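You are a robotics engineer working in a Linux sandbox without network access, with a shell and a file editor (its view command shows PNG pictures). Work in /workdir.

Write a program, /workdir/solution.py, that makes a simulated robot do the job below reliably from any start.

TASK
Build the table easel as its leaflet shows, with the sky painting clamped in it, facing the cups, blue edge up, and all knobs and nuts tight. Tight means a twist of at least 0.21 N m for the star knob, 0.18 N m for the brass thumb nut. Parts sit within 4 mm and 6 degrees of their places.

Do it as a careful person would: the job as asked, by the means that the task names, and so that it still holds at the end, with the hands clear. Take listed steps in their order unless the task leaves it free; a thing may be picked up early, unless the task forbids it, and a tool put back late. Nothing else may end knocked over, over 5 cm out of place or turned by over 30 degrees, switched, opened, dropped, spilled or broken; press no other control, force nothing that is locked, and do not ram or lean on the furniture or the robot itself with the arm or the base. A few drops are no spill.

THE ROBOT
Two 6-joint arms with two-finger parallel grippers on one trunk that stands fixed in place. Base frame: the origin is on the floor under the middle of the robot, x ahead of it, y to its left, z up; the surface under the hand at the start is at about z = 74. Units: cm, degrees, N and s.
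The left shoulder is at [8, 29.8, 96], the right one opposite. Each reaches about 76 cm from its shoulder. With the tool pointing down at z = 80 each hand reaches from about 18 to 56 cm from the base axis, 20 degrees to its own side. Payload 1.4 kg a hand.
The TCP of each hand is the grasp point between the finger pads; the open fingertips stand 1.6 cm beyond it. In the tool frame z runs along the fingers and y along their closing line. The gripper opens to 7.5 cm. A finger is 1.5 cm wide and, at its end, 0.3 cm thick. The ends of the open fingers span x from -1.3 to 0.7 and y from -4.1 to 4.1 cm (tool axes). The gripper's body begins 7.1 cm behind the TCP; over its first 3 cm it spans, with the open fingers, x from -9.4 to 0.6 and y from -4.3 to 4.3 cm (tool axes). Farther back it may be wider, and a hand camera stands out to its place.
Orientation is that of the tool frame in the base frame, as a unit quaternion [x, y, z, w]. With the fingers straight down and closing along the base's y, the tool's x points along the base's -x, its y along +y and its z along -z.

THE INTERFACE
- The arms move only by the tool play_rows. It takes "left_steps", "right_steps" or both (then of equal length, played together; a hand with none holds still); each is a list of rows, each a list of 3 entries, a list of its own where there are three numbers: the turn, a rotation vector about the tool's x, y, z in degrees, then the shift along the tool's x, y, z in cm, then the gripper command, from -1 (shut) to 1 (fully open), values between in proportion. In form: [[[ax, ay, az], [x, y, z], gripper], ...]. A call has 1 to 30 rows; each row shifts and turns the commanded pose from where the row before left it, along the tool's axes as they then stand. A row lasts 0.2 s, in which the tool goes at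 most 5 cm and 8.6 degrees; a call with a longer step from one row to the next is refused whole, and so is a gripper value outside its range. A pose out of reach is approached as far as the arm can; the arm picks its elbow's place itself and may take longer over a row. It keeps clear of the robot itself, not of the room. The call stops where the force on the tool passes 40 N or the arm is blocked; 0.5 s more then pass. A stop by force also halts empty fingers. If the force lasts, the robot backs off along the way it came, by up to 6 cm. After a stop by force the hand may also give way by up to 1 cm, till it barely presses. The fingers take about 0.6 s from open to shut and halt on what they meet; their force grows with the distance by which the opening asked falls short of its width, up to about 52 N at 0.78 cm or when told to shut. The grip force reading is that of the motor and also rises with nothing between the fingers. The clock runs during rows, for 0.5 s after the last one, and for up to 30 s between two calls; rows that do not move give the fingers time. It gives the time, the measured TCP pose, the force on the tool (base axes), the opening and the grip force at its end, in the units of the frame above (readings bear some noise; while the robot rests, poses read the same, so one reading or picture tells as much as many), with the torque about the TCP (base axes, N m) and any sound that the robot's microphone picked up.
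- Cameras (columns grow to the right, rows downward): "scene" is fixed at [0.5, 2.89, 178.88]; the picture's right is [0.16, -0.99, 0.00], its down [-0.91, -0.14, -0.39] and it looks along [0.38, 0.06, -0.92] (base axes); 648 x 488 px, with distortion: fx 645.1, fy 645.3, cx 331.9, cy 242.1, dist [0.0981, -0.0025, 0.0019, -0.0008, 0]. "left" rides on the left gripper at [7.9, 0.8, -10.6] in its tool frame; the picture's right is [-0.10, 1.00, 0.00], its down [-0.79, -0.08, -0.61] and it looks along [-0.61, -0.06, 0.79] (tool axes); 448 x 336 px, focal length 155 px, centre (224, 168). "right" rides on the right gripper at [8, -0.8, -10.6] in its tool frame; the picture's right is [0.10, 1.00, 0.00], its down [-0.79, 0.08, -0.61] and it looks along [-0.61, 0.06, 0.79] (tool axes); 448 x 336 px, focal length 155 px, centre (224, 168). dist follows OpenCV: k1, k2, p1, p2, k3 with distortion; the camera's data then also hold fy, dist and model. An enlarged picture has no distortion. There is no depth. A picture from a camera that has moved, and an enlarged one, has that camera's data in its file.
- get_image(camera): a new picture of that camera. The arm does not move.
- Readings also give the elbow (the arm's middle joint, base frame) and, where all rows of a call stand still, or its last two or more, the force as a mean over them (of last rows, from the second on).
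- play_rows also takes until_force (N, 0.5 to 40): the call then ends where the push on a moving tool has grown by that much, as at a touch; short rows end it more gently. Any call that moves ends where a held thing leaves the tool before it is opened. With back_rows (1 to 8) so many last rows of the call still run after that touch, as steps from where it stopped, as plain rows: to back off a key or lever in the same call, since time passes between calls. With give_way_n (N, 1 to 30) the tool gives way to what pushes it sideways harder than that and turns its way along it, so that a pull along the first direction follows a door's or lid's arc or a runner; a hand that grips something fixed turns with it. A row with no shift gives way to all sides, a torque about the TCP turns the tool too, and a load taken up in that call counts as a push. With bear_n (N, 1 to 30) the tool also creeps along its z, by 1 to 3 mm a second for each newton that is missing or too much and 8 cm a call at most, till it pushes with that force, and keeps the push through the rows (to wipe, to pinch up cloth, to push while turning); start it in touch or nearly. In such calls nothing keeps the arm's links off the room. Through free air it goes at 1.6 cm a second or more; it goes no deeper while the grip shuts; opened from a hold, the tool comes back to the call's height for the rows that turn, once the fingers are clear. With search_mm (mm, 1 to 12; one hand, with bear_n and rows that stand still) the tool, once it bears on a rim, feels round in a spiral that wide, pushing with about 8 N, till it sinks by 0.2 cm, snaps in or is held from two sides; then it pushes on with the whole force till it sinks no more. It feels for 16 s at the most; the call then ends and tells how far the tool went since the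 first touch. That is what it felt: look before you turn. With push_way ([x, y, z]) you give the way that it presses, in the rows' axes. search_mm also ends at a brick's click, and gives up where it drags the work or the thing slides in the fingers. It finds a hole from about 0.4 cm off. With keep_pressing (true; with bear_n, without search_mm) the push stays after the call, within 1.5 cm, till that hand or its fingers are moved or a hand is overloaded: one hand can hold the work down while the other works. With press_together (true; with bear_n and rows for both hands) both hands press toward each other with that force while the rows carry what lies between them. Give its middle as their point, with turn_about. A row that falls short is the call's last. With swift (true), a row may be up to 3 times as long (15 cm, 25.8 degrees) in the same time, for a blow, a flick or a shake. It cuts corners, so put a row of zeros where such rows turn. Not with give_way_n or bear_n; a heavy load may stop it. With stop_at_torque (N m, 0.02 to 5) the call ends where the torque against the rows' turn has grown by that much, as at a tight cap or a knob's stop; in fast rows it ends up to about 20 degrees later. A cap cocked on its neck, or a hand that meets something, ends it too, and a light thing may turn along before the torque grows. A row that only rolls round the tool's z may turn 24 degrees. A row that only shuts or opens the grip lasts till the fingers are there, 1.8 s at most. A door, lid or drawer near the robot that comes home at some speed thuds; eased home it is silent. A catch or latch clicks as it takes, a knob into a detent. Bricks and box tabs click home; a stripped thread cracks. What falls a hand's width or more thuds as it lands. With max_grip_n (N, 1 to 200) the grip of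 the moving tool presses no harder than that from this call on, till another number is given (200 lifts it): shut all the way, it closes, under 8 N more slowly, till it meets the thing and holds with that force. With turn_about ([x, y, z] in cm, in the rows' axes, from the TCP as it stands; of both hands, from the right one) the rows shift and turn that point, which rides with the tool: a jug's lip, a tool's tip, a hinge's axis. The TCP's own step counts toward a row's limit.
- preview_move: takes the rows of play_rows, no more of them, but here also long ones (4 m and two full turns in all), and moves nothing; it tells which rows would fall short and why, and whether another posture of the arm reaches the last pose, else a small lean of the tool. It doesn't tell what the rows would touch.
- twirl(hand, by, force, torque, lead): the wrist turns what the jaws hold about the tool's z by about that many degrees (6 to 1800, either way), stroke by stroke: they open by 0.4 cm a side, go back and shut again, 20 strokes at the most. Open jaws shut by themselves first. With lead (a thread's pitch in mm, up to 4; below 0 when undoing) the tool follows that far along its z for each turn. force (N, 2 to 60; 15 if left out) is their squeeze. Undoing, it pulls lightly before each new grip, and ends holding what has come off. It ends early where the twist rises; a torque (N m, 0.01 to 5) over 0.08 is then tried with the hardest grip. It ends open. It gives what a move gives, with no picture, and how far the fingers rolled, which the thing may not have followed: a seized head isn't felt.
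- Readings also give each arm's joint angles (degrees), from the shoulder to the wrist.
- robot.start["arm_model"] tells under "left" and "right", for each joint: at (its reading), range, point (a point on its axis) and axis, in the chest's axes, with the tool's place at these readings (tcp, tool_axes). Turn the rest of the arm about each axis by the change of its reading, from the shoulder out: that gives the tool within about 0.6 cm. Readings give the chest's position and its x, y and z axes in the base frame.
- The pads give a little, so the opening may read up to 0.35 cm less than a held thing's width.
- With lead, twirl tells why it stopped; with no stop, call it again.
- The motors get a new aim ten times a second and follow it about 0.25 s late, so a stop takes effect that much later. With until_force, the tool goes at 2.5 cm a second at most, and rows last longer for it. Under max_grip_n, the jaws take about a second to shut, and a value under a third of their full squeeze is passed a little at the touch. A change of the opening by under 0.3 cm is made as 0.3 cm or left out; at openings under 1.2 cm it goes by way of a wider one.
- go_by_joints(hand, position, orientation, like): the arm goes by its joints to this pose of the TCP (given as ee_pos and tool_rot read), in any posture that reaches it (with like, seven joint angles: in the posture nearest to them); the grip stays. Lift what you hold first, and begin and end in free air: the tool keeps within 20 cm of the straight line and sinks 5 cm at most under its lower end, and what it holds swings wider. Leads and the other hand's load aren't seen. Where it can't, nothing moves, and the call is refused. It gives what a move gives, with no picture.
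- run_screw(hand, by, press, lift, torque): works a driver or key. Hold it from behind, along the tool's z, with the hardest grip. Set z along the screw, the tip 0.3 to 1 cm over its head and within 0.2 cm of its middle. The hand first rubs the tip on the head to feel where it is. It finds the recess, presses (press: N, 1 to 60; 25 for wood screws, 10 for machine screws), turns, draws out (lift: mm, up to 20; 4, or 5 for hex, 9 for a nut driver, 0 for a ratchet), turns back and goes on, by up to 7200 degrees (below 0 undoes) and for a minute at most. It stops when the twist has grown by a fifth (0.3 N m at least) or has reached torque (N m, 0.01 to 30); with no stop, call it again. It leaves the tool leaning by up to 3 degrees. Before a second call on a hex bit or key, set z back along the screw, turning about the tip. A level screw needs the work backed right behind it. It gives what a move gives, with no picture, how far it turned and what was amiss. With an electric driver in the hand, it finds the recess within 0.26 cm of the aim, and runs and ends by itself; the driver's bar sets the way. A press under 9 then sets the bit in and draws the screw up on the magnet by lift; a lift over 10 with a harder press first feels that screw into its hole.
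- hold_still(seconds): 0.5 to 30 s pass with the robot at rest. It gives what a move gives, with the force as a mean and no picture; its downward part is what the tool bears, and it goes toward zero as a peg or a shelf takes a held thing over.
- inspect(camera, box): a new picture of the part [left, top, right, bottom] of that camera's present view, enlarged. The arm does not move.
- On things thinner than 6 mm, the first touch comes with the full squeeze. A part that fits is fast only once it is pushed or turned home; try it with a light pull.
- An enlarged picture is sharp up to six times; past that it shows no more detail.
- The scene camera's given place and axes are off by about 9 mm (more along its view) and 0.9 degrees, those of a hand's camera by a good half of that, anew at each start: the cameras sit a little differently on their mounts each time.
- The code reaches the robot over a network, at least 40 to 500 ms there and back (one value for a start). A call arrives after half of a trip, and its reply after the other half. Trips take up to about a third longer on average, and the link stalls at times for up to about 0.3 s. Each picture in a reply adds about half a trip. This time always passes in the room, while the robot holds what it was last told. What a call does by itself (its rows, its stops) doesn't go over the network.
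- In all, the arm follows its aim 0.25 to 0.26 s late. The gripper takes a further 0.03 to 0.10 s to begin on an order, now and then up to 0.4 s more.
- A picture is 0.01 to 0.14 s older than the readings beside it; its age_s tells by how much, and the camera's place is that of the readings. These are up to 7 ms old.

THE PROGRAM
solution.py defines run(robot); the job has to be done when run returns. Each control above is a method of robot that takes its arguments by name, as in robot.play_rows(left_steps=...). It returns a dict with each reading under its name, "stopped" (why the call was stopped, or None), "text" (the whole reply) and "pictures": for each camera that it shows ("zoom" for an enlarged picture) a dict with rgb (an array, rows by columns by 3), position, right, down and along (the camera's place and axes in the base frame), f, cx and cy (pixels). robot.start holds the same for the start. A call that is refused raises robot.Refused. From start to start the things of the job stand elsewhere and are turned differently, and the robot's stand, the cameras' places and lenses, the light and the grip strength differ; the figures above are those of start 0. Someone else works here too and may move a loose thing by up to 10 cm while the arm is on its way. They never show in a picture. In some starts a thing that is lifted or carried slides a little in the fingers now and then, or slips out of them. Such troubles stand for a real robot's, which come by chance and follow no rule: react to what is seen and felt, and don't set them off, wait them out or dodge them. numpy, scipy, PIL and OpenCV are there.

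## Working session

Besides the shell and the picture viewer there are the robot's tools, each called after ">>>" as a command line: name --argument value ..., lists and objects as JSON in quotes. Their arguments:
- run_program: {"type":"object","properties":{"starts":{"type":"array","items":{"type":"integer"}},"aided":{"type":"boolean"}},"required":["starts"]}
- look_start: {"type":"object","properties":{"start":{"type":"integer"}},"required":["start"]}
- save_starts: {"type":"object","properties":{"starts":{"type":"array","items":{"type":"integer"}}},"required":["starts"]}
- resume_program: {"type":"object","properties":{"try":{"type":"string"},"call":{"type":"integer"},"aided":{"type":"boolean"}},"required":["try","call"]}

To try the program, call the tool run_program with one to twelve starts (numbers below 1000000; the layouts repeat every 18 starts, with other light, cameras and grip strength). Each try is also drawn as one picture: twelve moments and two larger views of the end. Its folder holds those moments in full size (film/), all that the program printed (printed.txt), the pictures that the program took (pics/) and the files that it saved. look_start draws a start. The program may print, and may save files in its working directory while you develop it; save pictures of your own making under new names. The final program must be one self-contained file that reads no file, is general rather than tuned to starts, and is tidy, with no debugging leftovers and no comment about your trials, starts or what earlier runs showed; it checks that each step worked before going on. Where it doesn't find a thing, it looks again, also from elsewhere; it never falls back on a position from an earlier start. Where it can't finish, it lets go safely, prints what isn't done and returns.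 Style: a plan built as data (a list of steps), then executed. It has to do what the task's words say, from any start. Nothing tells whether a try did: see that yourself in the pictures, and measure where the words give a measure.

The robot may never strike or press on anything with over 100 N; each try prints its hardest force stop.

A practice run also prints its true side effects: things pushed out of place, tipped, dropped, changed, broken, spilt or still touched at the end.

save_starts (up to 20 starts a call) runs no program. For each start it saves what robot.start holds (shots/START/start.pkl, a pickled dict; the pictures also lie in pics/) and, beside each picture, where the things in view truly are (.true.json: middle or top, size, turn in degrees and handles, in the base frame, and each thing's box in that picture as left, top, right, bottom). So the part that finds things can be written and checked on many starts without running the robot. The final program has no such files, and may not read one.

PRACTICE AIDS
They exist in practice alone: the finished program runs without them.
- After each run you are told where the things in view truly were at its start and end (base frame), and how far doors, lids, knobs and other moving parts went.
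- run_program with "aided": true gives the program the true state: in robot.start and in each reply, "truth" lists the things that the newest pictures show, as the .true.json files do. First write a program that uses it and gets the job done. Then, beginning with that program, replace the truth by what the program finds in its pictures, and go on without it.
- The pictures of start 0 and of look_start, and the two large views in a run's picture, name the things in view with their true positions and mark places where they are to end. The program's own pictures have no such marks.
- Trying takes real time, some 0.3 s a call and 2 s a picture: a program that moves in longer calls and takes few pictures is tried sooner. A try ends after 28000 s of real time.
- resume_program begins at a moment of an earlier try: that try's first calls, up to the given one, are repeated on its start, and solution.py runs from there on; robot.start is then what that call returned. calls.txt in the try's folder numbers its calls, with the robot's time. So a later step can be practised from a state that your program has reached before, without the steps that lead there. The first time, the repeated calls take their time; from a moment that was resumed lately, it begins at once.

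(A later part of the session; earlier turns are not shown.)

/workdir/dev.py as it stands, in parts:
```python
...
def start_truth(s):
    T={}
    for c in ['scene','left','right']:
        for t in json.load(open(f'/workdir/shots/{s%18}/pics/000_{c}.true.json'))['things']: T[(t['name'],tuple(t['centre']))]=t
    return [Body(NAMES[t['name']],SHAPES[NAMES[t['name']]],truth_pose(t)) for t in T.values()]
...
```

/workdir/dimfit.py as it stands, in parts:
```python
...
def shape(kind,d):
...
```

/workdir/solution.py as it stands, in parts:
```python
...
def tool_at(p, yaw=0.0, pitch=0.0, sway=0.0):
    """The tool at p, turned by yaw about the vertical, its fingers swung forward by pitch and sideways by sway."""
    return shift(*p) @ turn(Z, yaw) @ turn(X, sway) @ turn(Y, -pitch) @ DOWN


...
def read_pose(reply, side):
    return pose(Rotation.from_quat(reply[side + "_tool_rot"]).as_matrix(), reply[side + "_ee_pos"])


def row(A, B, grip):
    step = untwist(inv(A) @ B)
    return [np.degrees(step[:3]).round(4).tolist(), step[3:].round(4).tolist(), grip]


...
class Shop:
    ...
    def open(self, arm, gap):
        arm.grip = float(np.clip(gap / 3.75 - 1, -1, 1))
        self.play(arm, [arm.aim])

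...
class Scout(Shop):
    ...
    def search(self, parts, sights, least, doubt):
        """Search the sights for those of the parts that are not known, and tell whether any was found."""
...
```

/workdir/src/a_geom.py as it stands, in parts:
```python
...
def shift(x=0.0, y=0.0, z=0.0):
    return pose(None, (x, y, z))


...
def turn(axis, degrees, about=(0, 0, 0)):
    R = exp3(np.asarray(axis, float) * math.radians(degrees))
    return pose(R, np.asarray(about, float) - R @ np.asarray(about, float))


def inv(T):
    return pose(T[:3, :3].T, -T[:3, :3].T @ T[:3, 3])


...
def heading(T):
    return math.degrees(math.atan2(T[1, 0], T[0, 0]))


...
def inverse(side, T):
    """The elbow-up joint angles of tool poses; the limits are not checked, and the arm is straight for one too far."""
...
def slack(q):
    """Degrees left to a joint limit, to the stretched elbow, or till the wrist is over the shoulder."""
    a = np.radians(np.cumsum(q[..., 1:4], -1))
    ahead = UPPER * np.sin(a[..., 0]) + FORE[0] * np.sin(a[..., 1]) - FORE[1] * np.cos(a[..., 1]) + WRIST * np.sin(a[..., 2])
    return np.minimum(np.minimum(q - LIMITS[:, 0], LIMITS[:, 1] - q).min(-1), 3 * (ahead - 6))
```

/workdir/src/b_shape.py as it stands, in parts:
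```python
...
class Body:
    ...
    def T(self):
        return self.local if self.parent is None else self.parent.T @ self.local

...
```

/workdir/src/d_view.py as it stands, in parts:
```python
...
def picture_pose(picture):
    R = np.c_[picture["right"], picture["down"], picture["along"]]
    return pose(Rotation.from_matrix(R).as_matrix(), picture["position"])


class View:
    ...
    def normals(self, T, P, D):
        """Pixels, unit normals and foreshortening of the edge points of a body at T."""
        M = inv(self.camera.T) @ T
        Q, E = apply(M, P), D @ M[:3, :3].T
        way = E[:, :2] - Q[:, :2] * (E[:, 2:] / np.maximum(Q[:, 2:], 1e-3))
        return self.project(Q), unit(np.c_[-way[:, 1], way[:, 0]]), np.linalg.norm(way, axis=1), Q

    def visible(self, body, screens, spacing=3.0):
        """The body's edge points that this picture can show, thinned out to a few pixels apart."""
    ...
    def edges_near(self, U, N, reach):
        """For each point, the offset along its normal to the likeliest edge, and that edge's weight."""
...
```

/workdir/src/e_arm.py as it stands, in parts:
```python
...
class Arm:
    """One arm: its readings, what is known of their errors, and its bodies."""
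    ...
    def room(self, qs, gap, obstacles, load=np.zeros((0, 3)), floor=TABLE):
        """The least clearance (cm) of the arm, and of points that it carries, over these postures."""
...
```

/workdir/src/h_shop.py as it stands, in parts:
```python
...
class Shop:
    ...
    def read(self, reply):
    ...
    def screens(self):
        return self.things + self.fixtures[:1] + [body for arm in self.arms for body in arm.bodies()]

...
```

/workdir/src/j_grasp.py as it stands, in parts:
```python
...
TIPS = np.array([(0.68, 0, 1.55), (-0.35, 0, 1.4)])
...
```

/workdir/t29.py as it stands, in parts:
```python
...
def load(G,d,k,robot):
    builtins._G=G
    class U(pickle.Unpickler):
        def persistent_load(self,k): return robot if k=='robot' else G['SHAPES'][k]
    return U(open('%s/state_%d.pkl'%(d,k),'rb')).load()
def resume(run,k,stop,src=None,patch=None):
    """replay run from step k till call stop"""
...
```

```bash
cd /workdir && cat src/d_view.py; grep -h "max_grip_n': 30\|max_grip_n': 12" runs/035_start6[02]/log.txt runs/034_start63/log.txt | cut -c1-160
```

```text
# ---------------------------------------------------------------- fitting models to pictures

def picture_pose(picture):
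    R = np.c_[picture["right"], picture["down"], picture["along"]]
    return pose(Rotation.from_matrix(R).as_matrix(), picture["position"])


class View:
    """A picture with the body that took it."""

    def __init__(self, picture, camera):
        self.camera, self.rgb = camera, np.ascontiguousarray(picture["rgb"])
        self.f = np.array([picture["f"], picture.get("fy", picture["f"])])
        self.centre = np.array([picture["cx"], picture["cy"]]) - 0.5
        self.size = np.array(self.rgb.shape[1::-1])
        if picture.get("dist") is not None:
            K = np.array([[self.f[0], 0, self.centre[0]], [0, self.f[1], self.centre[1]], [0, 0, 1]])
            self.rgb = cv2.undistort(self.rgb, K, np.asarray(picture["dist"], float))
        tone = cv2.GaussianBlur(np.sqrt(self.rgb.astype(np.float32) + 8), (0, 0), 0.8)
        self.gx = cv2.Scharr(tone, -1, 1, 0) / 32
        self.gy = cv2.Scharr(tone, -1, 0, 1) / 32
        self.grain = max(0.03, float(np.median(np.linalg.norm(self.gx, axis=2))))
        self.charts, self.robot = {}, []

    def project(self, Q):
        """Pixels of points given in the camera's axes."""
        return Q[..., :2] / np.maximum(Q[..., 2:], 1e-3) * self.f + self.centre

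    def pixels(self, P):
        return self.project(apply(inv(self.camera.T), P))

    def inside(self, U, border=3):
        return np.all((U >= border) & (U <= self.size - 1 - border), axis=-1)

    def rays(self, U):
        return np.concatenate([(U - self.centre) / self.f, np.ones(U.shape[:-1] + (1,))], -1) @ self.camera.T[:3, :3].T

    def ground(self, U, z):
        """Where the rays of these pixels meet the level z."""
        eye, rays = self.camera.T[:3, 3], self.rays(np.asarray(U, float))
        return eye + rays * ((z - eye[2]) / np.minimum(rays[..., 2:], -1e-3))

    def hidden(self, P, screens, owner=None):
        eye, hidden = self.camera.T[:3, 3], np.zeros(len(P), bool)
        camera = inv(self.camera.T)
        U = self.project(apply(camera, P))
        for body in screens:
            if body.kind == "lens" and body.parent is self.camera.parent:
                continue
            T = body.T
            Q = apply(camera @ T, body.shape.corners)
            V = self.project(Q)
            if Q[:, 2].max() < 0 or Q[:, 2].min() > 1 and ((V.min(0) > U.max(0) + 5) | (V.max(0) < U.min(0) - 5)).any():
                continue
            back = inv(T)
            inset = 0.06 if body is owner else -0.15 if body.kind == "robot" else 0.03
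            hidden |= body.shape.hides(apply(back, eye), apply(back, P), inset)
        return hidden

    def normals(self, T, P, D):
        """Pixels, unit normals and foreshortening of the edge points of a body at T."""
        M = inv(self.camera.T) @ T
        Q, E = apply(M, P), D @ M[:3, :3].T
        way = E[:, :2] - Q[:, :2] * (E[:, 2:] / np.maximum(Q[:, 2:], 1e-3))
        return self.project(Q), unit(np.c_[-way[:, 1], way[:, 0]]), np.linalg.norm(way, axis=1), Q

    def visible(self, body, screens, spacing=3.0):
        """The body's edge points that this picture can show, thinned out to a few pixels apart."""
        T = body.T
        P, D = body.shape.outline(apply(inv(T), self.camera.T[:3, 3]))
        U, N, length, Q = self.normals(T, P, D)
        keep = np.flatnonzero(self.inside(U) & (Q[:, 2] > 2) & (length > 0.2))
        if len(keep):
            stride = np.cumsum(Shape.STEP * length[keep] * self.f[0] / Q[keep, 2] / spacing).astype(int)
            keep = keep[np.r_[True, np.diff(stride) > 0]]
            keep = keep[~self.hidden(apply(T, P[keep]), [body] + [s for s in screens + self.robot if s is not body], body)]
        return P[keep], D[keep]

    def response(self, U, N):
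        """How strongly the colour changes across the normals N (and not along them), in units of the grain."""
        at = U.astype(np.float32)
        gx, gy = (cv2.remap(g, at[..., 0], at[..., 1], cv2.INTER_LINEAR) for g in (self.gx, self.gy))
        nx, ny = N[:, None, 0, None], N[:, None, 1, None]
        across = np.linalg.norm(gx * nx + gy * ny, axis=2)
        return np.maximum(across - 0.7 * np.linalg.norm(gy * nx - gx * ny, axis=2), 0) / self.grain

    def edginess(self, U, N, blur):
        """How much of an edge across N there is within about blur pixels of U: up to 1, and near 0 in clutter."""
        blur = min((1.2, 2.0, 3.0, 4.5, 6.5), key=lambda level: abs(level - blur))
        if blur not in self.charts:
            angles = np.arange(8) * np.pi / 8
            across = [np.linalg.norm(self.gx * math.cos(t) + self.gy * math.sin(t), axis=2) for t in angles]
            charts = [np.maximum(across[k] - 0.8 * across[k - 4], 0) / self.grain for k in range(8)]
            disc = cv2.getStructuringElement(cv2.MORPH_ELLIPSE, (2 * int(blur * 0.8) + 1,) * 2)
            charts = np.array([cv2.GaussianBlur(cv2.dilate(c / (c + 6), disc), (0, 0), 0.55 * blur) for c in charts])
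            self.charts[blur] = np.pad(120 * (charts - 0.7 * charts.mean(0)), ((0, 0), (1, 1), (1, 1))).astype(np.int8)
        at = np.clip(U + 1.5, 0, self.size + 1).astype(int)
        way = np.round(np.arctan2(N[..., 1], N[..., 0]) * 8 / np.pi).astype(int) % 8
        return self.charts[blur][way, at[..., 1], at[..., 0]] / np.float32(120)

    def edges_near(self, U, N, reach):
        """For each point, the offset along its normal to the likeliest edge, and that edge's weight."""
        steps = np.arange(-math.ceil(reach) - 1, math.ceil(reach) + 2, dtype=float)
        line = U[:, None] + steps[None, :, None] * N[:, None]
        side = 1.2 * np.c_[-N[:, 1], N[:, 0]][:, None]
        S = (self.response(line - side, N) + self.response(line, N) + self.response(line + side, N)) / 3
        mid = S[:, 1:-1]
        peaks = np.where((mid >= S[:, :-2]) & (mid > S[:, 2:]) & (mid > 1.6), mid / (mid + 5), 0)
        best = (peaks * np.exp(-0.7 * (steps[1:-1] / reach) ** 2)).argmax(1)
        rows = np.arange(len(U))
        a, b, c = S[rows, best], S[rows, best + 1], S[rows, best + 2]
        offset = steps[best + 1] + np.clip(0.5 * (a - c) / np.minimum(a - 2 * b + c, -1e-6), -0.5, 0.5)
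        return offset, np.minimum(peaks[rows, best] * 1.8, 1.0)

    def support(self, body, screens):
        """The share of the body's visible edge points that the picture confirms, and their number."""
        P, D = self.visible(body, screens)
        if len(P) < 4:
            return 0.0, 0
        U, N, _, Q = self.normals(body.T, P, D)
        tolerance = np.clip(0.07 * self.f[0] / np.median(Q[:, 2]), 1.0, 3.0)
        offset, weight = self.edges_near(U, N, tolerance + 0.5)
        return float(np.mean((weight > 0) & (np.abs(offset) < tolerance))), len(P)


def play(turns=(0, 0, 0), shifts=(0, 0, 0)):
    """How far a body may be off: turns (degrees) and shifts (cm) along its parent's axes, as columns."""
    sigma = np.r_[np.radians(np.broadcast_to(turns, 3)), np.broadcast_to(shifts, 3)]
    return np.diag(sigma)[:, sigma > 0]


def pivot_of(body):
    """A held thing turns about the grasp point, all else about its own origin (given in the parent's axes)."""
    return np.zeros(3) if body.parent is not None and body.parent.kind == "tool" else body.local[:3, 3]


def nudged(local, pivot, step):
    return shift(*pivot) @ twist(step) @ shift(*-pivot) @ local


def pixel_rates(view, body, P, free):
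    """How the pixels of a body's points move with the free numbers (points x 2 x numbers)."""
    C, world = view.camera.T, apply(body.T, P)
    Q = apply(inv(C), world)
    depth = np.maximum(Q[:, 2], 1.0)[:, None, None]
    slope = (C[:3, :2].T - Q[:, :2, None] / depth * C[:3, 2]) * view.f[:, None] / depth
    J = np.zeros((len(P), 2, next(iter(free.values())).shape[1]))
    for sign, chain in ((1, body.chain()), (-1, view.camera.chain())):
        for node in chain:
            if node in free:
                frame = node.parent.T if node.parent else np.eye(4)
                arm = (world - apply(frame, pivot_of(node)))[:, None]
                rates = np.concatenate([np.cross(arm, slope) @ frame[:3, :3], slope @ frame[:3, :3]], 2)
                J += sign * (rates.reshape(-1, 6) @ free[node]).reshape(J.shape)
    return J


def rough_fit(seen, free, rng):
    """Search the widest directions of the doubt by trial, where it is too wide for following the nearest edges."""
    keep = 500 / max(500, sum(len(item[2]) for item in seen))
    sets = []
    for view, body, P, D in seen:
        some = rng.random(len(P)) < max(keep, 20 / len(P))
        U, N, *_ = view.normals(body.T, P[some], D[some])
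        sets.append((view, U, N, pixel_rates(view, body, P[some], free)))
    J = np.concatenate([item[3] for item in sets])
    _, sizes, ways = np.linalg.svd(J.reshape(-1, J.shape[2]) / math.sqrt(len(J)), full_matrices=False)
    sizes, ways = sizes[:7], ways[:7]
    if sizes[0] < 2.0:
        return np.zeros(J.shape[2])
    count = min(4000, 150 * len(sizes) ** 2)
    trials, blur = np.r_[np.zeros((1, len(sizes))), 1.25 * rng.normal(size=(count, len(sizes)))], min(6.0, max(1.5, sizes[0] / 2.5))
    while True:
        scores = -0.004 * (trials ** 2).sum(1)
        for view, U, N, rates in sets:
            scores += view.edginess(U + np.einsum("pik,tk->tpi", rates @ ways.T, trials), N, blur).sum(1) / len(J)
        trials = trials[np.argsort(-scores)[:25]]
        if blur < 1.3:
            return trials[0] @ ways
        near = np.repeat(trials, count // 100, 0)
        trials = np.r_[trials, near + rng.normal(size=near.shape) * np.minimum(0.7, 0.6 * blur / sizes)]
        blur = max(1.2, blur * 0.65)


def fit(views, targets, free, screens, reaches=(4, 3, 2.5, 2, 1.5), rng=None):
    """Move the free bodies till the targets' edges lie on those in the views.

    free tells each body's step for a common row of numbers, each of which is expected to be about 1 in size.
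    Returns these numbers and their covariance."""
    def move():
        for body, basis in free.items():
            body.local = nudged(*first[body], basis @ a)

    def sight():
        seen = [(view, body, *view.visible(body, screens)) for view in views for body in targets]
        return [item for item in seen if len(item[2]) >= 4]

    first = {body: (body.local, pivot_of(body)) for body in free}
    n = next(iter(free.values())).shape[1]
    a, H = np.zeros(n), np.eye(n)
    seen = sight()
    if seen and rng is not None:
        a = rough_fit(seen, free, rng)
        move()
    for k, reach in enumerate(reaches):
        if k == 2 or (k == 0 and a.any()):
            seen = sight()
        terms = []
        for view, body, P, D in seen:
            U, N, *_ = view.normals(body.T, P, D)
            offset, weight = view.edges_near(U, N, reach)
            terms.append((offset, weight * view.inside(U, 1), np.einsum("pi,pik->pk", N, pixel_rates(view, body, P, free))))
        if not terms:
            break
        r, w, J = (np.concatenate(part) for part in zip(*terms))
        step = np.zeros(n)
        for scale in (0.8, 0.5, 0.35, 0.3):
            W = w / (1 + ((r - J @ step) / (scale * reach)) ** 2) ** 2 / (0.6 + 0.25 * reach) ** 2
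            H = J.T @ (J * W[:, None]) + np.eye(n)
            step = np.linalg.solve(H, J.T @ (W * r) - a)
        a = a + step
        move()
    return a, np.linalg.inv(H)
 547 #340   play l 1 {'max_grip_n': 30} [29.44 -8.22 77.41] F [1.0, 0.5, -1.1] M [0.01, -0.03, 0.04] gap 4.25 
 610 #378   play r 1 {'max_grip_n': 30} [ 39.09 -26.33  76.75] F [-0.2, -0.1, 0.2] M [0.01, 0.02, -0.02] gap 4.25 
 422 #210   play l 1 {'max_grip_n': 30} [ 35.12 -15.91  78.31] F [0.1, 0.4, 0.7] M [0.09, -0.02, -0.01] gap 4.22 
 530 #270   play l 1 {'max_grip_n': 30} [ 31.06 -24.19  78.64] F [-3.3, 7.6, 0.9] M [-0.04, 0.01, 0.0] gap 4.18 
1444 #643   play r 1 {'max_grip_n': 30} [ 63.79 -13.81  87.16] F [-5.2, -0.7, -0.1] M [-0.02, -0.03, 0.02] gap 1.77 
2358 #1089   play l 1 {'max_grip_n': 12} [ 37.66 -22.14  78.68] F [2.9, -3.1, 1.1] M [0.07, 0.07, -0.01] gap 4.29 
2442 #1132   play l 1 {'max_grip_n': 12} [ 26.14 -20.27  78.63] F [-0.5, -0.3, -0.1] M [0.02, -0.03, -0.01] gap 4.29 
```

```bash
cd /workdir && cat > exp9.py <<'E'
import re
def run(robot):
    s=robot.start; A=read_pose(s,'left'); out=open('log.txt','w')
    for y in (23.9,5,12):
      for pitch in (-5,-12,-18,-25):
        for z in (78.4,79.3,80.3,81.5,83.5):
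            Ts=[tool_at((22,y,90),0,pitch)]+[tool_at((x,y,z),0,pitch) for x in np.r_[22,np.arange(19,13.5,-0.2)]][:29]
            rows=[row(a,b,1) for a,b in zip([A]+Ts,Ts)]
            t=robot.preview_move(left_steps=rows)['text']
            m=re.search(r'row (\d+): ([^;]*)',t)
            print(y,pitch,z,(round(Ts[int(m[1])-1][0,3],1),m[2]) if m else t[:200],file=out,flush=True)
    print(t[:1500],file=out)
E
cat src/[a-h]_*.py exp9.py > solution.py
```

```text
(no output)
```

>>> run_program --starts '[54]' --aided true

```text
start 54: the program ran to its end; ended at 4 s after 60 calls; force stops 0; side effects: none; picture: runs/036_start54/film.png
truly, at the start (base frame, cm): easel base middle [33.2, 14.8, 77.5], turned -94.0 degrees; foot beam middle [17.6, 14.1, 75.8], turned -91.0 degrees; easel upright middle [28.0, 32.2, 74.9], turned -88.0 degrees; ledge peg middle [22.4, 20.0, 76.4], turned 104.0 degrees; dipper cup middle [17.8, -2.4, 75.7], turned -95.0 degrees; easel upright middle [28.3, 37.6, 74.9], turned -85.0 degrees; ledge peg middle [22.4, 24.3, 76.4], turned -16.0 degrees; dipper cup middle [59.1, -2.0, 75.7], turned 117.0 degrees; canvas ledge middle [29.2, 48.8, 76.0], turned -168.0 degrees; sky painting middle [44.1, -16.2, 81.3], turned -86.0 degrees; top clamp middle [32.9, -9.6, 75.1], turned -87.0 degrees; head rail middle [23.8, -7.6, 74.6], turned 86.0 degrees; star knob middle [27.3, -26.1, 74.7], turned 91.0 degrees; brass thumb nut middle [46.2, 35.2, 74.7], turned 81.0 degrees; star knob middle [33.3, -25.3, 74.7], turned 0.0 degrees; brass thumb nut middle [49.8, 8.3, 74.7], turned -87.0 degrees
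truly, at the end (base frame, cm): easel base middle [33.2, 14.8, 77.5], turned -94.0 degrees; foot beam middle [17.6, 14.1, 75.8], turned -91.0 degrees; easel upright middle [28.0, 32.2, 74.9], turned -88.0 degrees; ledge peg middle [22.4, 20.0, 76.4], turned 104.0 degrees; dipper cup middle [17.8, -2.4, 75.7], turned -95.0 degrees; easel upright middle [28.3, 37.6, 74.9], turned -85.0 degrees; ledge peg middle [22.4, 24.3, 76.4], turned -16.0 degrees; dipper cup middle [59.1, -2.0, 75.7], turned 117.0 degrees; canvas ledge middle [29.2, 48.8, 76.0], turned -168.0 degrees; sky painting middle [44.1, -16.2, 81.3], turned -86.0 degrees; top clamp middle [32.9, -9.6, 75.1], turned -87.0 degrees; head rail middle [23.8, -7.6, 74.6], turned 86.0 degrees; star knob middle [27.3, -26.1, 74.7], turned 91.0 degrees; brass thumb nut middle [46.2, 35.2, 74.7], turned 81.0 degrees; star knob middle [33.3, -25.3, 74.7], turned 0.0 degrees; brass thumb nut middle [49.8, 8.3, 74.7], turned -87.0 degrees
```

```bash
cd /workdir && cut -c1-200 runs/036_start54/log.txt | head -70
```

```text
23.9 -5 78.4 (np.float64(16.6), "the arm would meet the robot's body")
23.9 -5 79.3 (np.float64(17.8), "the arm would meet the robot's body")
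23.9 -5 80.3 (np.float64(18.6), "the arm would meet the robot's body")
23.9 -5 81.5 (np.float64(19.0), "the arm would meet the robot's body")
23.9 -5 83.5 (np.float64(19.0), "the arm would meet the robot's body")
23.9 -12 78.4 (np.float64(16.4), "the arm would meet the robot's body")
23.9 -12 79.3 (np.float64(17.4), "the arm would meet the robot's body")
23.9 -12 80.3 (np.float64(17.6), "the arm would meet the robot's body")
23.9 -12 81.5 (np.float64(17.8), "the arm would meet the robot's body")
23.9 -12 83.5 (np.float64(17.8), "the arm would meet the robot's body")
23.9 -18 78.4 (np.float64(16.4), "the arm would meet the robot's body")
23.9 -18 79.3 (np.float64(16.6), "the arm would meet the robot's body")
23.9 -18 80.3 (np.float64(17.0), "the arm would meet the robot's body")
23.9 -18 81.5 (np.float64(17.2), "the arm would meet the robot's body")
23.9 -18 83.5 (np.float64(17.2), "the arm would meet the robot's body")
23.9 -25 78.4 (np.float64(16.2), "the arm would meet the robot's body")
23.9 -25 79.3 (np.float64(16.8), "the arm would meet the robot's body")
23.9 -25 80.3 (np.float64(17.2), "the arm would meet the robot's body")
23.9 -25 81.5 (np.float64(17.2), "the arm would meet the robot's body")
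23.9 -25 83.5 (np.float64(17.2), "the arm would meet the robot's body")
5 -5 78.4 (np.float64(22.0), 'the arm would meet the other arm')
5 -5 79.3 (np.float64(22.0), 'the arm would meet the other arm')
5 -5 80.3 (np.float64(22.0), 'the arm would meet the other arm')
5 -5 81.5 (np.float64(22.0), 'the arm would meet the other arm')
5 -5 83.5 (np.float64(22.0), 'the arm would meet the other arm')
5 -12 78.4 (np.float64(22.0), 'the arm would meet the other arm')
5 -12 79.3 (np.float64(22.0), 'the arm would meet the other arm')
5 -12 80.3 (np.float64(22.0), 'the arm would meet the other arm')
5 -12 81.5 (np.float64(22.0), 'the arm would meet the other arm')
5 -12 83.5 (np.float64(22.0), 'the arm would meet the other arm')
5 -18 78.4 (np.float64(22.0), 'the arm would meet the other arm')
5 -18 79.3 (np.float64(22.0), 'the arm would meet the other arm')
5 -18 80.3 (np.float64(22.0), 'the arm would meet the other arm')
5 -18 81.5 (np.float64(22.0), 'the arm would meet the other arm')
5 -18 83.5 (np.float64(22.0), 'the arm would meet the other arm')
5 -25 78.4 (np.float64(22.0), 'the arm would meet the other arm')
5 -25 79.3 (np.float64(22.0), 'the arm would meet the other arm')
5 -25 80.3 (np.float64(22.0), 'the arm would meet the other arm')
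5 -25 81.5 (np.float64(22.0), 'the arm would meet the other arm')
5 -25 83.5 (np.float64(22.0), 'the arm would meet the other arm')
12 -5 78.4 (np.float64(16.6), "the arm would meet the robot's body")
12 -5 79.3 (np.float64(16.8), "the arm would meet the robot's body")
12 -5 80.3 (np.float64(16.8), "the arm would meet the robot's body")
12 -5 81.5 (np.float64(17.0), "the arm would meet the robot's body")
12 -5 83.5 (np.float64(17.0), "the arm would meet the robot's body")
12 -12 78.4 (np.float64(16.6), "the arm would meet the robot's body")
12 -12 79.3 (np.float64(16.8), "the arm would meet the robot's body")
12 -12 80.3 (np.float64(17.0), "the arm would meet the robot's body")
12 -12 81.5 (np.float64(17.0), "the arm would meet the robot's body")
12 -12 83.5 (np.float64(17.0), "the arm would meet the robot's body")
12 -18 78.4 (np.float64(16.4), "the arm would meet the robot's body")
12 -18 79.3 (np.float64(16.8), "the arm would meet the robot's body")
12 -18 80.3 (np.float64(17.0), "the arm would meet the robot's body")
12 -18 81.5 (np.float64(17.2), "the arm would meet the robot's body")
12 -18 83.5 (np.float64(17.2), "the arm would meet the robot's body")
12 -25 78.4 (np.float64(16.2), "the arm would meet the robot's body")
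12 -25 79.3 (np.float64(16.8), "the arm would meet the robot's body")
12 -25 80.3 (np.float64(17.2), "the arm would meet the robot's body")
12 -25 81.5 (np.float64(17.2), "the arm would meet the robot's body")
12 -25 83.5 (np.float64(17.2), "the arm would meet the robot's body")
left hand would fall short: row 12, 13, 14, 15, 16, 17, 18, 19, 20, 21, 22, 23, 24, 25, 26, 27, 28, 29, 30 (row 12: the arm would meet the robot's body; short by 0.5 cm and 0.0 degrees; no clear postu
```

```bash
cd /workdir && cat allfake.sh; cat fake.py; python - <<'E'
exec(open('dev.py').read())
for s in range(18):
    B=start_truth(s)
    o=[(x.kind,x.T[:2,3].round(1).tolist(),round(heading(x.T))) for x in B if x.kind!='upright' and (x.T[0,3]<22 or min(np.linalg.norm(x.T[:2,3]-(8,k*29.8)) for k in (-1,1))>61)]
    print(s,len(B),o)
E
```

```text
export OMP_NUM_THREADS=1; cd /workdir; L="${@:-0 1 2 3 4 5 6 7 8 9 10 11 12 13 14 15 16 17}"; echo $L | tr ' ' '\n' | xargs -P 2 -I{} sh -c 'python fake.py {} > tmp/f{}.txt 2>&1'; for s in $L; do cat tmp/f$s.txt | uniq -f2 | head -${N:-12}; done
"""python fake.py layouts... : runs solution.py on a kinematic robot whose world is the program's own model"""
import sys,os,pickle,json,time,re,numpy as np
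def run(s,code):
    os.makedirs('/workdir/tmp/fake%d'%s,exist_ok=True); os.chdir('/workdir/tmp/fake%d'%s)
    G={'__name__':'sol'}; exec(compile(code,'solution.py','exec'),G); G['truths']=lambda *a:[]
    R=G['Rotation']
    class Fake:
        Refused=type('Refused',(Exception,),{})
        def __init__(f):
            f.start=pickle.load(open('/workdir/shots/%d/start.pkl'%s,'rb'))
            f.r={k:v for k,v in f.start.items() if k not in('pictures','truth')}; f.T={h:G['read_pose'](f.start,h) for h in('left','right')}; f.n=0; f.pics=0
        def play_rows(f,**k):
            G['_C'][0]+=1; f.r['stopped']=None; f.r['text']=''; m=3 if k.get('swift') else 1; f.r['time']+=.8; W=G['W']
            for h in f.T:
                rows=k.get(h+'_steps',[]); assert len(rows)<=30
                if 'stop_at_torque' in k and rows and min(W.out_of(G['SEATS'][n],p) for n,p in W.seated.items() if p.parent.kind=='tool')<0.03:
                    f.r['stopped']='torque'; rows=rows[:2]
                for a,b,g in rows:
                    assert np.linalg.norm(a)<8.61*m and np.linalg.norm(b)<5*m,(a,b)
                    f.T[h]=f.T[h]@G['twist'](np.r_[np.radians(a),b]); f.r[h+'_finger_gap']=3.75*(1+g) if g>-1 else W.__dict__.get('width',0); f.r['time']+=.2
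                    q=G['inverse'](h,f.T[h])
                    if G['slack'](q)<-1: G['say']('LIMIT',h,q.round())
                f.r[h+'_ee_pos']=f.T[h][:3,3].round(4).tolist(); f.r[h+'_tool_rot']=R.from_matrix(f.T[h][:3,:3]).as_quat().tolist()
            return dict(f.r)
    F=Fake(); B=G['Builder']; clasp=B.clasp; opn=B.open
    def begin(robot): G['W']=B(robot); return G['W']
    def checkpoint(w,k,step): G['say']('STEP',k,step[0],step[1] if len(step)>1 and isinstance(step[1],str) else '','cpu %.0f'%(time.process_time()-c)); return k<=int(os.environ.get('UPTO',99))
    G['begin']=begin; G['checkpoint']=checkpoint
    def fclasp(self,arm,part,held,*a,**k): self.width=held.width; return clasp(self,arm,part,held,*a,**k)
    def fopen(self,arm,gap): self.width=0; return opn(self,arm,gap)
    def shoot(*a,**k): F.pics+=1
    def survey(w):
        parts,clutter=pickle.load(open('/workdir/tmp/world%d.pkl'%s,'rb'))
        for b,(kind,T) in zip(w.parts,parts): b.local=T; w.things.append(b); w.doubt.reset(b,G['LYING'])
        w.clutter=G['Clutter'].__new__(G['Clutter']); w.clutter.__dict__.update(clutter); w.fixtures[1:]=[G['Body']('clutter',w.clutter,np.eye(4))]
        for arm in w.arms: w.park(arm)
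    rel=B.release
    def frel(self,arm,parent,T,doubt):
        part=arm.load; rel(self,arm,parent,T,doubt)
        if part.kind=='upright' and parent: part.local[2,3]=G['FOOT']
    B.release=frel
    B.bottomed=lambda *a:True; B.clasp=fclasp; B.open=fopen; B.shoot=shoot; B.survey=survey
    B.study=lambda self,views,targets=None,**k:{t:(1.0,100) for t in self.things}
    if os.path.exists('/workdir/hook.py'): exec(open('/workdir/hook.py').read(),G)
    t=time.time(); c=time.process_time(); G['run'](F); G['_LOG'].close()
    L=open('log.txt').read().split('\n'); print('==',s,'%.0fs'%(time.time()-t),'sim %.0f pics %d calls %d'%(F.r['time'],F.pics,G['_C'][0]))
    keep=os.environ.get('K','TROUBLE|Error|File|LIMIT')
    print('\n'.join(l[:170] for l in L if re.search(keep,l) and '  play' not in l and 'turned' not in l),flush=True)
    return G
if __name__=='__main__':
    code=open('/workdir/solution.py').read()
    for s in sys.argv[1:]: G=run(int(s),code)
0 16 [('beam', [17.6, 14.1], -91), ('cup', [17.8, -2.4], -95)]
1 16 [('peg', [68.9, 24.3], -44)]
2 16 []
3 16 [('knob', [72.3, -5.6], 130), ('nut', [72.3, 2.1], -176)]
4 16 [('beam', [21.8, 4.6], -89)]
5 16 []
6 16 []
7 16 [('beam', [17.4, 21.0], -91), ('cup', [20.0, -16.2], -152), ('rail', [17.8, -3.4], -98)]
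8 16 [('knob', [65.2, 1.6], 113)]
9 16 [('painting', [67.2, -7.0], -117)]
10 16 []
11 16 [('beam', [18.1, 13.3], -88), ('cup', [18.8, -25.9], 119), ('rail', [18.4, -11.8], -96)]
12 16 []
13 16 [('peg', [63.2, -3.1], 52), ('nut', [68.4, -13.5], -25)]
14 16 [('rail', [21.0, -20.2], -81)]
15 16 []
16 16 [('nut', [65.4, 1.5], 169)]
17 16 [('peg', [65.3, -4.8], -135)]
```

```bash
cd /workdir && cat > t32.py <<'E'
from t29 import *
import sys
run,k,stop=sys.argv[1],int(sys.argv[2]),int(sys.argv[3]); REC=[]
def patch(G):
    old=G['Shop'].supports
    def supports(self,views,bodies):
        r=old(self,views,bodies); screens=self.screens()
        for b in bodies:
            if b.kind not in ('base','beam','upright','ledge','clamp','rail','painting'): continue
            ax=np.ptp(b.shape.corners,axis=0).argmax(); ok=n=0
            for v in views:
                P,D=v.visible(b,screens)
                if len(P)<4: continue
                U,N,_,Q=v.normals(b.T,P,D); tol=np.clip(0.07*v.f[0]/np.median(Q[:,2]),1,3)
                o,w=v.edges_near(U,N,tol+.5); g=(w>0)&(np.abs(o)<tol); c=np.abs(D[:,ax])<.7
                ok+=g[c].sum(); n+=c.sum()
            REC.append((G['_C'][0],b.kind,r[b][0],r[b][1],ok,n))
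        return r
    G['Shop'].supports=supports
resume(run,k,stop,patch=patch)
for kind in ('base','beam','upright','ledge','clamp','rail','painting'):
    R=np.array([(c,a,n,ok,m) for c,k,a,n,ok,m in REC if k==kind and a>.55])
    if len(R):
        x=(R[:,3]+6*R[:,1])/(R[:,4]+6); print(kind,len(R),'all',np.percentile(R[:,1],[1,10,50]).round(2),'cross',np.percentile(x,[0,1,5,10,50]).round(2),[(int(r[0]),round(r[1],2),int(r[2]),int(r[3]),int(r[4])) for r in R[np.argsort(x)[:5]]])
E
export OMP_NUM_THREADS=1; (python t32.py 035_start54 1 100 > tmp/o1.txt 2>&1 & python t32.py 035_start62 1 310 > tmp/o2.txt 2>&1; wait); cat tmp/o1.txt tmp/o2.txt | sed 's/np.float64//g'
```

```text
base 26 all [0.79 0.84 0.88] cross [0.87 0.88 0.9  0.9  0.93] [(28, (0.89), 106, 26, 30), (28, (0.79), 120, 32, 35), (28, (0.8), 120, 32, 35), (28, (0.95), 76, 24, 27), (28, (0.86), 94, 51, 56)]
beam 9 all [0.6  0.66 0.99] cross [0.38 0.38 0.4  0.42 1.  ] [(28, (0.69), 158, 20, 58), (28, (0.75), 162, 20, 51), (28, (0.68), 93, 31, 54), (28, (0.59), 98, 53, 68), (28, (0.99), 168, 56, 56)]
upright 49 all [0.9  0.92 0.98] cross [0.65 0.66 0.69 0.71 0.79] [(28, (0.95), 415, 25, 41), (28, (0.9), 67, 8, 14), (28, (0.92), 100, 9, 15), (28, (0.98), 369, 15, 24), (28, (0.97), 410, 25, 38)]
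ledge 26 all [0.8  0.98 0.99] cross [0.94 0.94 0.94 0.94 0.97] [(28, (0.98), 193, 40, 43), (28, (0.98), 192, 41, 44), (28, (0.98), 163, 29, 31), (28, (0.98), 163, 29, 31), (28, (0.8), 643, 122, 127)]
clamp 26 all [0.83 0.85 0.9 ] cross [0.76 0.76 0.77 0.77 0.8 ] [(28, (0.91), 176, 43, 58), (28, (0.88), 178, 39, 52), (28, (0.89), 129, 37, 49), (28, (0.89), 129, 37, 49), (28, (0.88), 184, 43, 56)]
rail 22 all [0.65 0.69 0.92] cross [0.72 0.72 0.73 0.73 0.91] [(28, (0.8), 123, 19, 27), (28, (0.65), 158, 28, 38), (28, (0.65), 158, 28, 38), (28, (0.77), 196, 32, 44), (28, (0.68), 157, 30, 40)]
painting 26 all [0.71 0.73 0.77] cross [0.86 0.86 0.86 0.87 0.93] [(28, (0.7), 67, 36, 41), (28, (0.78), 121, 69, 80), (28, (0.73), 90, 51, 58), (28, (0.75), 84, 41, 46), (28, (0.77), 103, 58, 65)]
base 55 all [0.74 0.79 0.87] cross [0.7  0.72 0.74 0.75 0.91] [(30, (0.81), 632, 196, 280), (30, (0.78), 167, 69, 95), (30, (0.82), 168, 68, 93), (30, (0.74), 146, 85, 115), (30, (0.78), 171, 70, 95)]
beam 54 all [0.83 0.87 0.96] cross [0.4  0.42 0.45 0.49 0.91] [(30, (0.81), 340, 30, 81), (30, (0.89), 287, 10, 29), (30, (0.87), 402, 29, 71), (30, (0.84), 435, 43, 99), (30, (0.87), 400, 32, 75)]
upright 85 all [0.73 0.82 0.95] cross [0.28 0.35 0.52 0.6  0.9 ] [(30, (0.75), 265, 12, 52), (30, (0.9), 612, 22, 69), (30, (0.91), 608, 24, 70), (30, (0.84), 439, 57, 117), (30, (0.92), 593, 33, 69)]
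ledge 23 all [0.77 0.85 0.95] cross [0.71 0.73 0.81 0.82 0.91] [(30, (0.75), 28, 9, 13), (30, (0.94), 65, 13, 17), (30, (0.95), 82, 13, 17), (30, (0.96), 68, 12, 15), (30, (0.9), 21, 9, 11)]
clamp 33 all [0.83 0.84 0.89] cross [0.75 0.76 0.79 0.8  0.89] [(30, (0.82), 142, 50, 67), (30, (0.83), 24, 10, 13), (30, (0.84), 140, 52, 66), (30, (0.84), 140, 55, 69), (30, (0.87), 52, 29, 36)]
rail 14 all [0.76 0.79 0.95] cross [0.86 0.87 0.88 0.88 0.91] [(30, (0.9), 21, 11, 13), (30, (0.94), 31, 12, 14), (30, (0.77), 119, 28, 31), (30, (0.93), 29, 14, 16), (30, (0.96), 28, 5, 6)]
painting 36 all [0.62 0.73 0.84] cross [0.72 0.72 0.78 0.87 0.94] [(30, (0.73), 70, 43, 60), (30, (0.63), 30, 13, 17), (30, (0.61), 113, 36, 44), (30, (0.87), 76, 60, 69), (30, (0.89), 74, 55, 63)]
```

```bash
cd /workdir && sed -n 75,156p src/a_geom.py; cat > t33.py <<'E'
exec(open('dev.py').read())
st=pickle.load(open('shots/3/start.pkl','rb'))
arm=Arm('left',inv(read_pose(st,'left'))@picture_pose(st['pictures']['left']))
for z in (75.0,):
  for pitch in (30,40,45,52,60,66,70,75,80):
    out=[]
    for roll in (0,30,45,60,75,90,-90,120,180):
        R=tool_at((0,0,0),-20,pitch)@turn(Z,roll); tips=TIPS@R[:3,:3].T; tip=tips[tips[:,2].argmin()]
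        best=0
        for r in np.arange(55,80,.25):
            T=shift(*(np.array([8+r*math.cos(.35),29.8-r*math.sin(.35),z])-tip))@R
            q=inverse('left',T)
            if slack(q)>1.5 and arm.room([q],0,[])>0.1: best=r
        out.append(best)
    print(z,pitch,out)
E
python t33.py
```

```text
    return math.degrees(math.atan2(T[1, 0], T[0, 0]))


def lean(T):
    return math.degrees(math.acos(np.clip(T[2, 2], -1, 1)))


def wrap(degrees, period=360.0):
    return (degrees + period / 2) % period - period / 2


def box_corners(lo, hi):
    return np.array(list(itertools.product(*zip(lo, hi))))


def on_table(x, y, yaw=0.0):
    return shift(x, y, TABLE) @ turn(Z, yaw)


DOWN = pose(np.diag([-1.0, 1.0, -1.0]))


def tool_at(p, yaw=0.0, pitch=0.0, sway=0.0):
    """The tool at p, turned by yaw about the vertical, its fingers swung forward by pitch and sideways by sway."""
    return shift(*p) @ turn(Z, yaw) @ turn(X, sway) @ turn(Y, -pitch) @ DOWN


# ---------------------------------------------------------------- the arm's kinematics

SIDE = {"left": 1.0, "right": -1.0}
CHEST = np.array([0.0, 0.0, 96.0])
UPPER, FORE, WRIST, HAND = 26.4, (24.5, 6.0), 7.4, (4.4, 16.63)
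LIMITS = np.array([[-145.0, 145.0], [-88, 118], [24, 175], [-88, 88], [-88, 88], [-118, 118]])


def spin(i, degrees):
    c, s = math.cos(math.radians(degrees)), math.sin(math.radians(degrees))
    T = np.eye(4)
    j, k = (i + 1) % 3, (i + 2) % 3
    T[j, j], T[j, k], T[k, j], T[k, k] = c, -s, s, c
    return T


def links(side, q):
    """The frames of the six joints and of the tool. Both arms count their angles the same way here."""
    F = [shift(*(CHEST + (6, 30 * SIDE[side], 0))) @ spin(2, q[0])]
    F.append(F[-1] @ shift(x=2) @ spin(1, q[1]))
    F.append(F[-1] @ shift(z=UPPER) @ spin(1, q[2] - 90))
    F.append(F[-1] @ shift(FORE[0], 0, FORE[1]) @ spin(1, q[3] - 90))
    F.append(F[-1] @ shift(z=-WRIST) @ spin(0, q[4]))
    F.append(F[-1] @ spin(2, q[5]))
    F.append(F[-1] @ shift(-HAND[0], 0, -HAND[1]) @ DOWN)
    return F


def forward(side, q):
    return links(side, q)[-1]


def inverse(side, T):
    """The elbow-up joint angles of tool poses; the limits are not checked, and the arm is straight for one too far."""
    R = T[..., :3, :3] @ DOWN[:3, :3]
    w = T[..., :3, 3] + R @ (HAND[0], 0, HAND[1]) - CHEST - (6, 30 * SIDE[side], 0)
    q0 = np.arctan2(w[..., 1], w[..., 0])
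    c, s = np.cos(q0)[..., None], np.sin(q0)[..., None]
    ahead, aside = c * R[..., 0, :] + s * R[..., 1, :], c * R[..., 1, :] - s * R[..., 0, :]
    pitch = np.arctan2(ahead[..., 2], R[..., 2, 2])
    r = np.hypot(w[..., 0], w[..., 1]) - 2 + WRIST * np.sin(pitch)
    z = w[..., 2] + WRIST * np.cos(pitch)
    fore = math.hypot(*FORE)
    bend = np.arccos(np.clip((r * r + z * z - UPPER ** 2 - fore ** 2) / (2 * UPPER * fore), -1, 1))
    q1 = np.arctan2(r, z) - np.arctan2(fore * np.sin(bend), UPPER + fore * np.cos(bend))
    q2 = bend + math.atan2(FORE[1], FORE[0])
    q4, q5 = -np.arcsin(np.clip(aside[..., 2], -1, 1)), np.arctan2(aside[..., 0], aside[..., 1])
    return np.degrees(np.stack([q0, q1, q2, (pitch - q1 - q2) % (2 * np.pi) - np.pi, q4, q5], -1))


def slack(q):
    """Degrees left to a joint limit, to the stretched elbow, or till the wrist is over the shoulder."""
    a = np.radians(np.cumsum(q[..., 1:4], -1))
    ahead = UPPER * np.sin(a[..., 0]) + FORE[0] * np.sin(a[..., 1]) - FORE[1] * np.cos(a[..., 1]) + WRIST * np.sin(a[..., 2])
    return np.minimum(np.minimum(q - LIMITS[:, 0], LIMITS[:, 1] - q).min(-1), 3 * (ahead - 6))
75.0 30 [np.float64(59.5), np.float64(60.0), np.float64(60.75), np.float64(61.75), np.float64(62.75), np.float64(63.75), np.float64(63.75), 0, 0]
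75.0 40 [np.float64(63.75), np.float64(64.25), np.float64(64.75), np.float64(65.75), np.float64(66.5), np.float64(67.5), np.float64(67.5), 0, 0]
75.0 45 [np.float64(65.75), np.float64(66.25), np.float64(66.75), np.float64(67.5), np.float64(68.25), np.float64(69.0), np.float64(69.0), 0, 0]
75.0 52 [np.float64(68.25), np.float64(68.75), np.float64(69.0), np.float64(69.75), np.float64(70.25), np.float64(71.0), np.float64(71.0), 0, 0]
75.0 60 [0, 0, np.float64(71.25), np.float64(71.75), np.float64(72.0), np.float64(72.5), np.float64(72.5), 0, 0]
75.0 66 [0, 0, 0, 0, 0, 0, 0, 0, 0]
75.0 70 [0, 0, 0, 0, 0, 0, 0, 0, 0]
75.0 75 [0, 0, 0, 0, 0, 0, 0, 0, 0]
75.0 80 [0, 0, 0, 0, 0, 0, 0, 0, 0]
```

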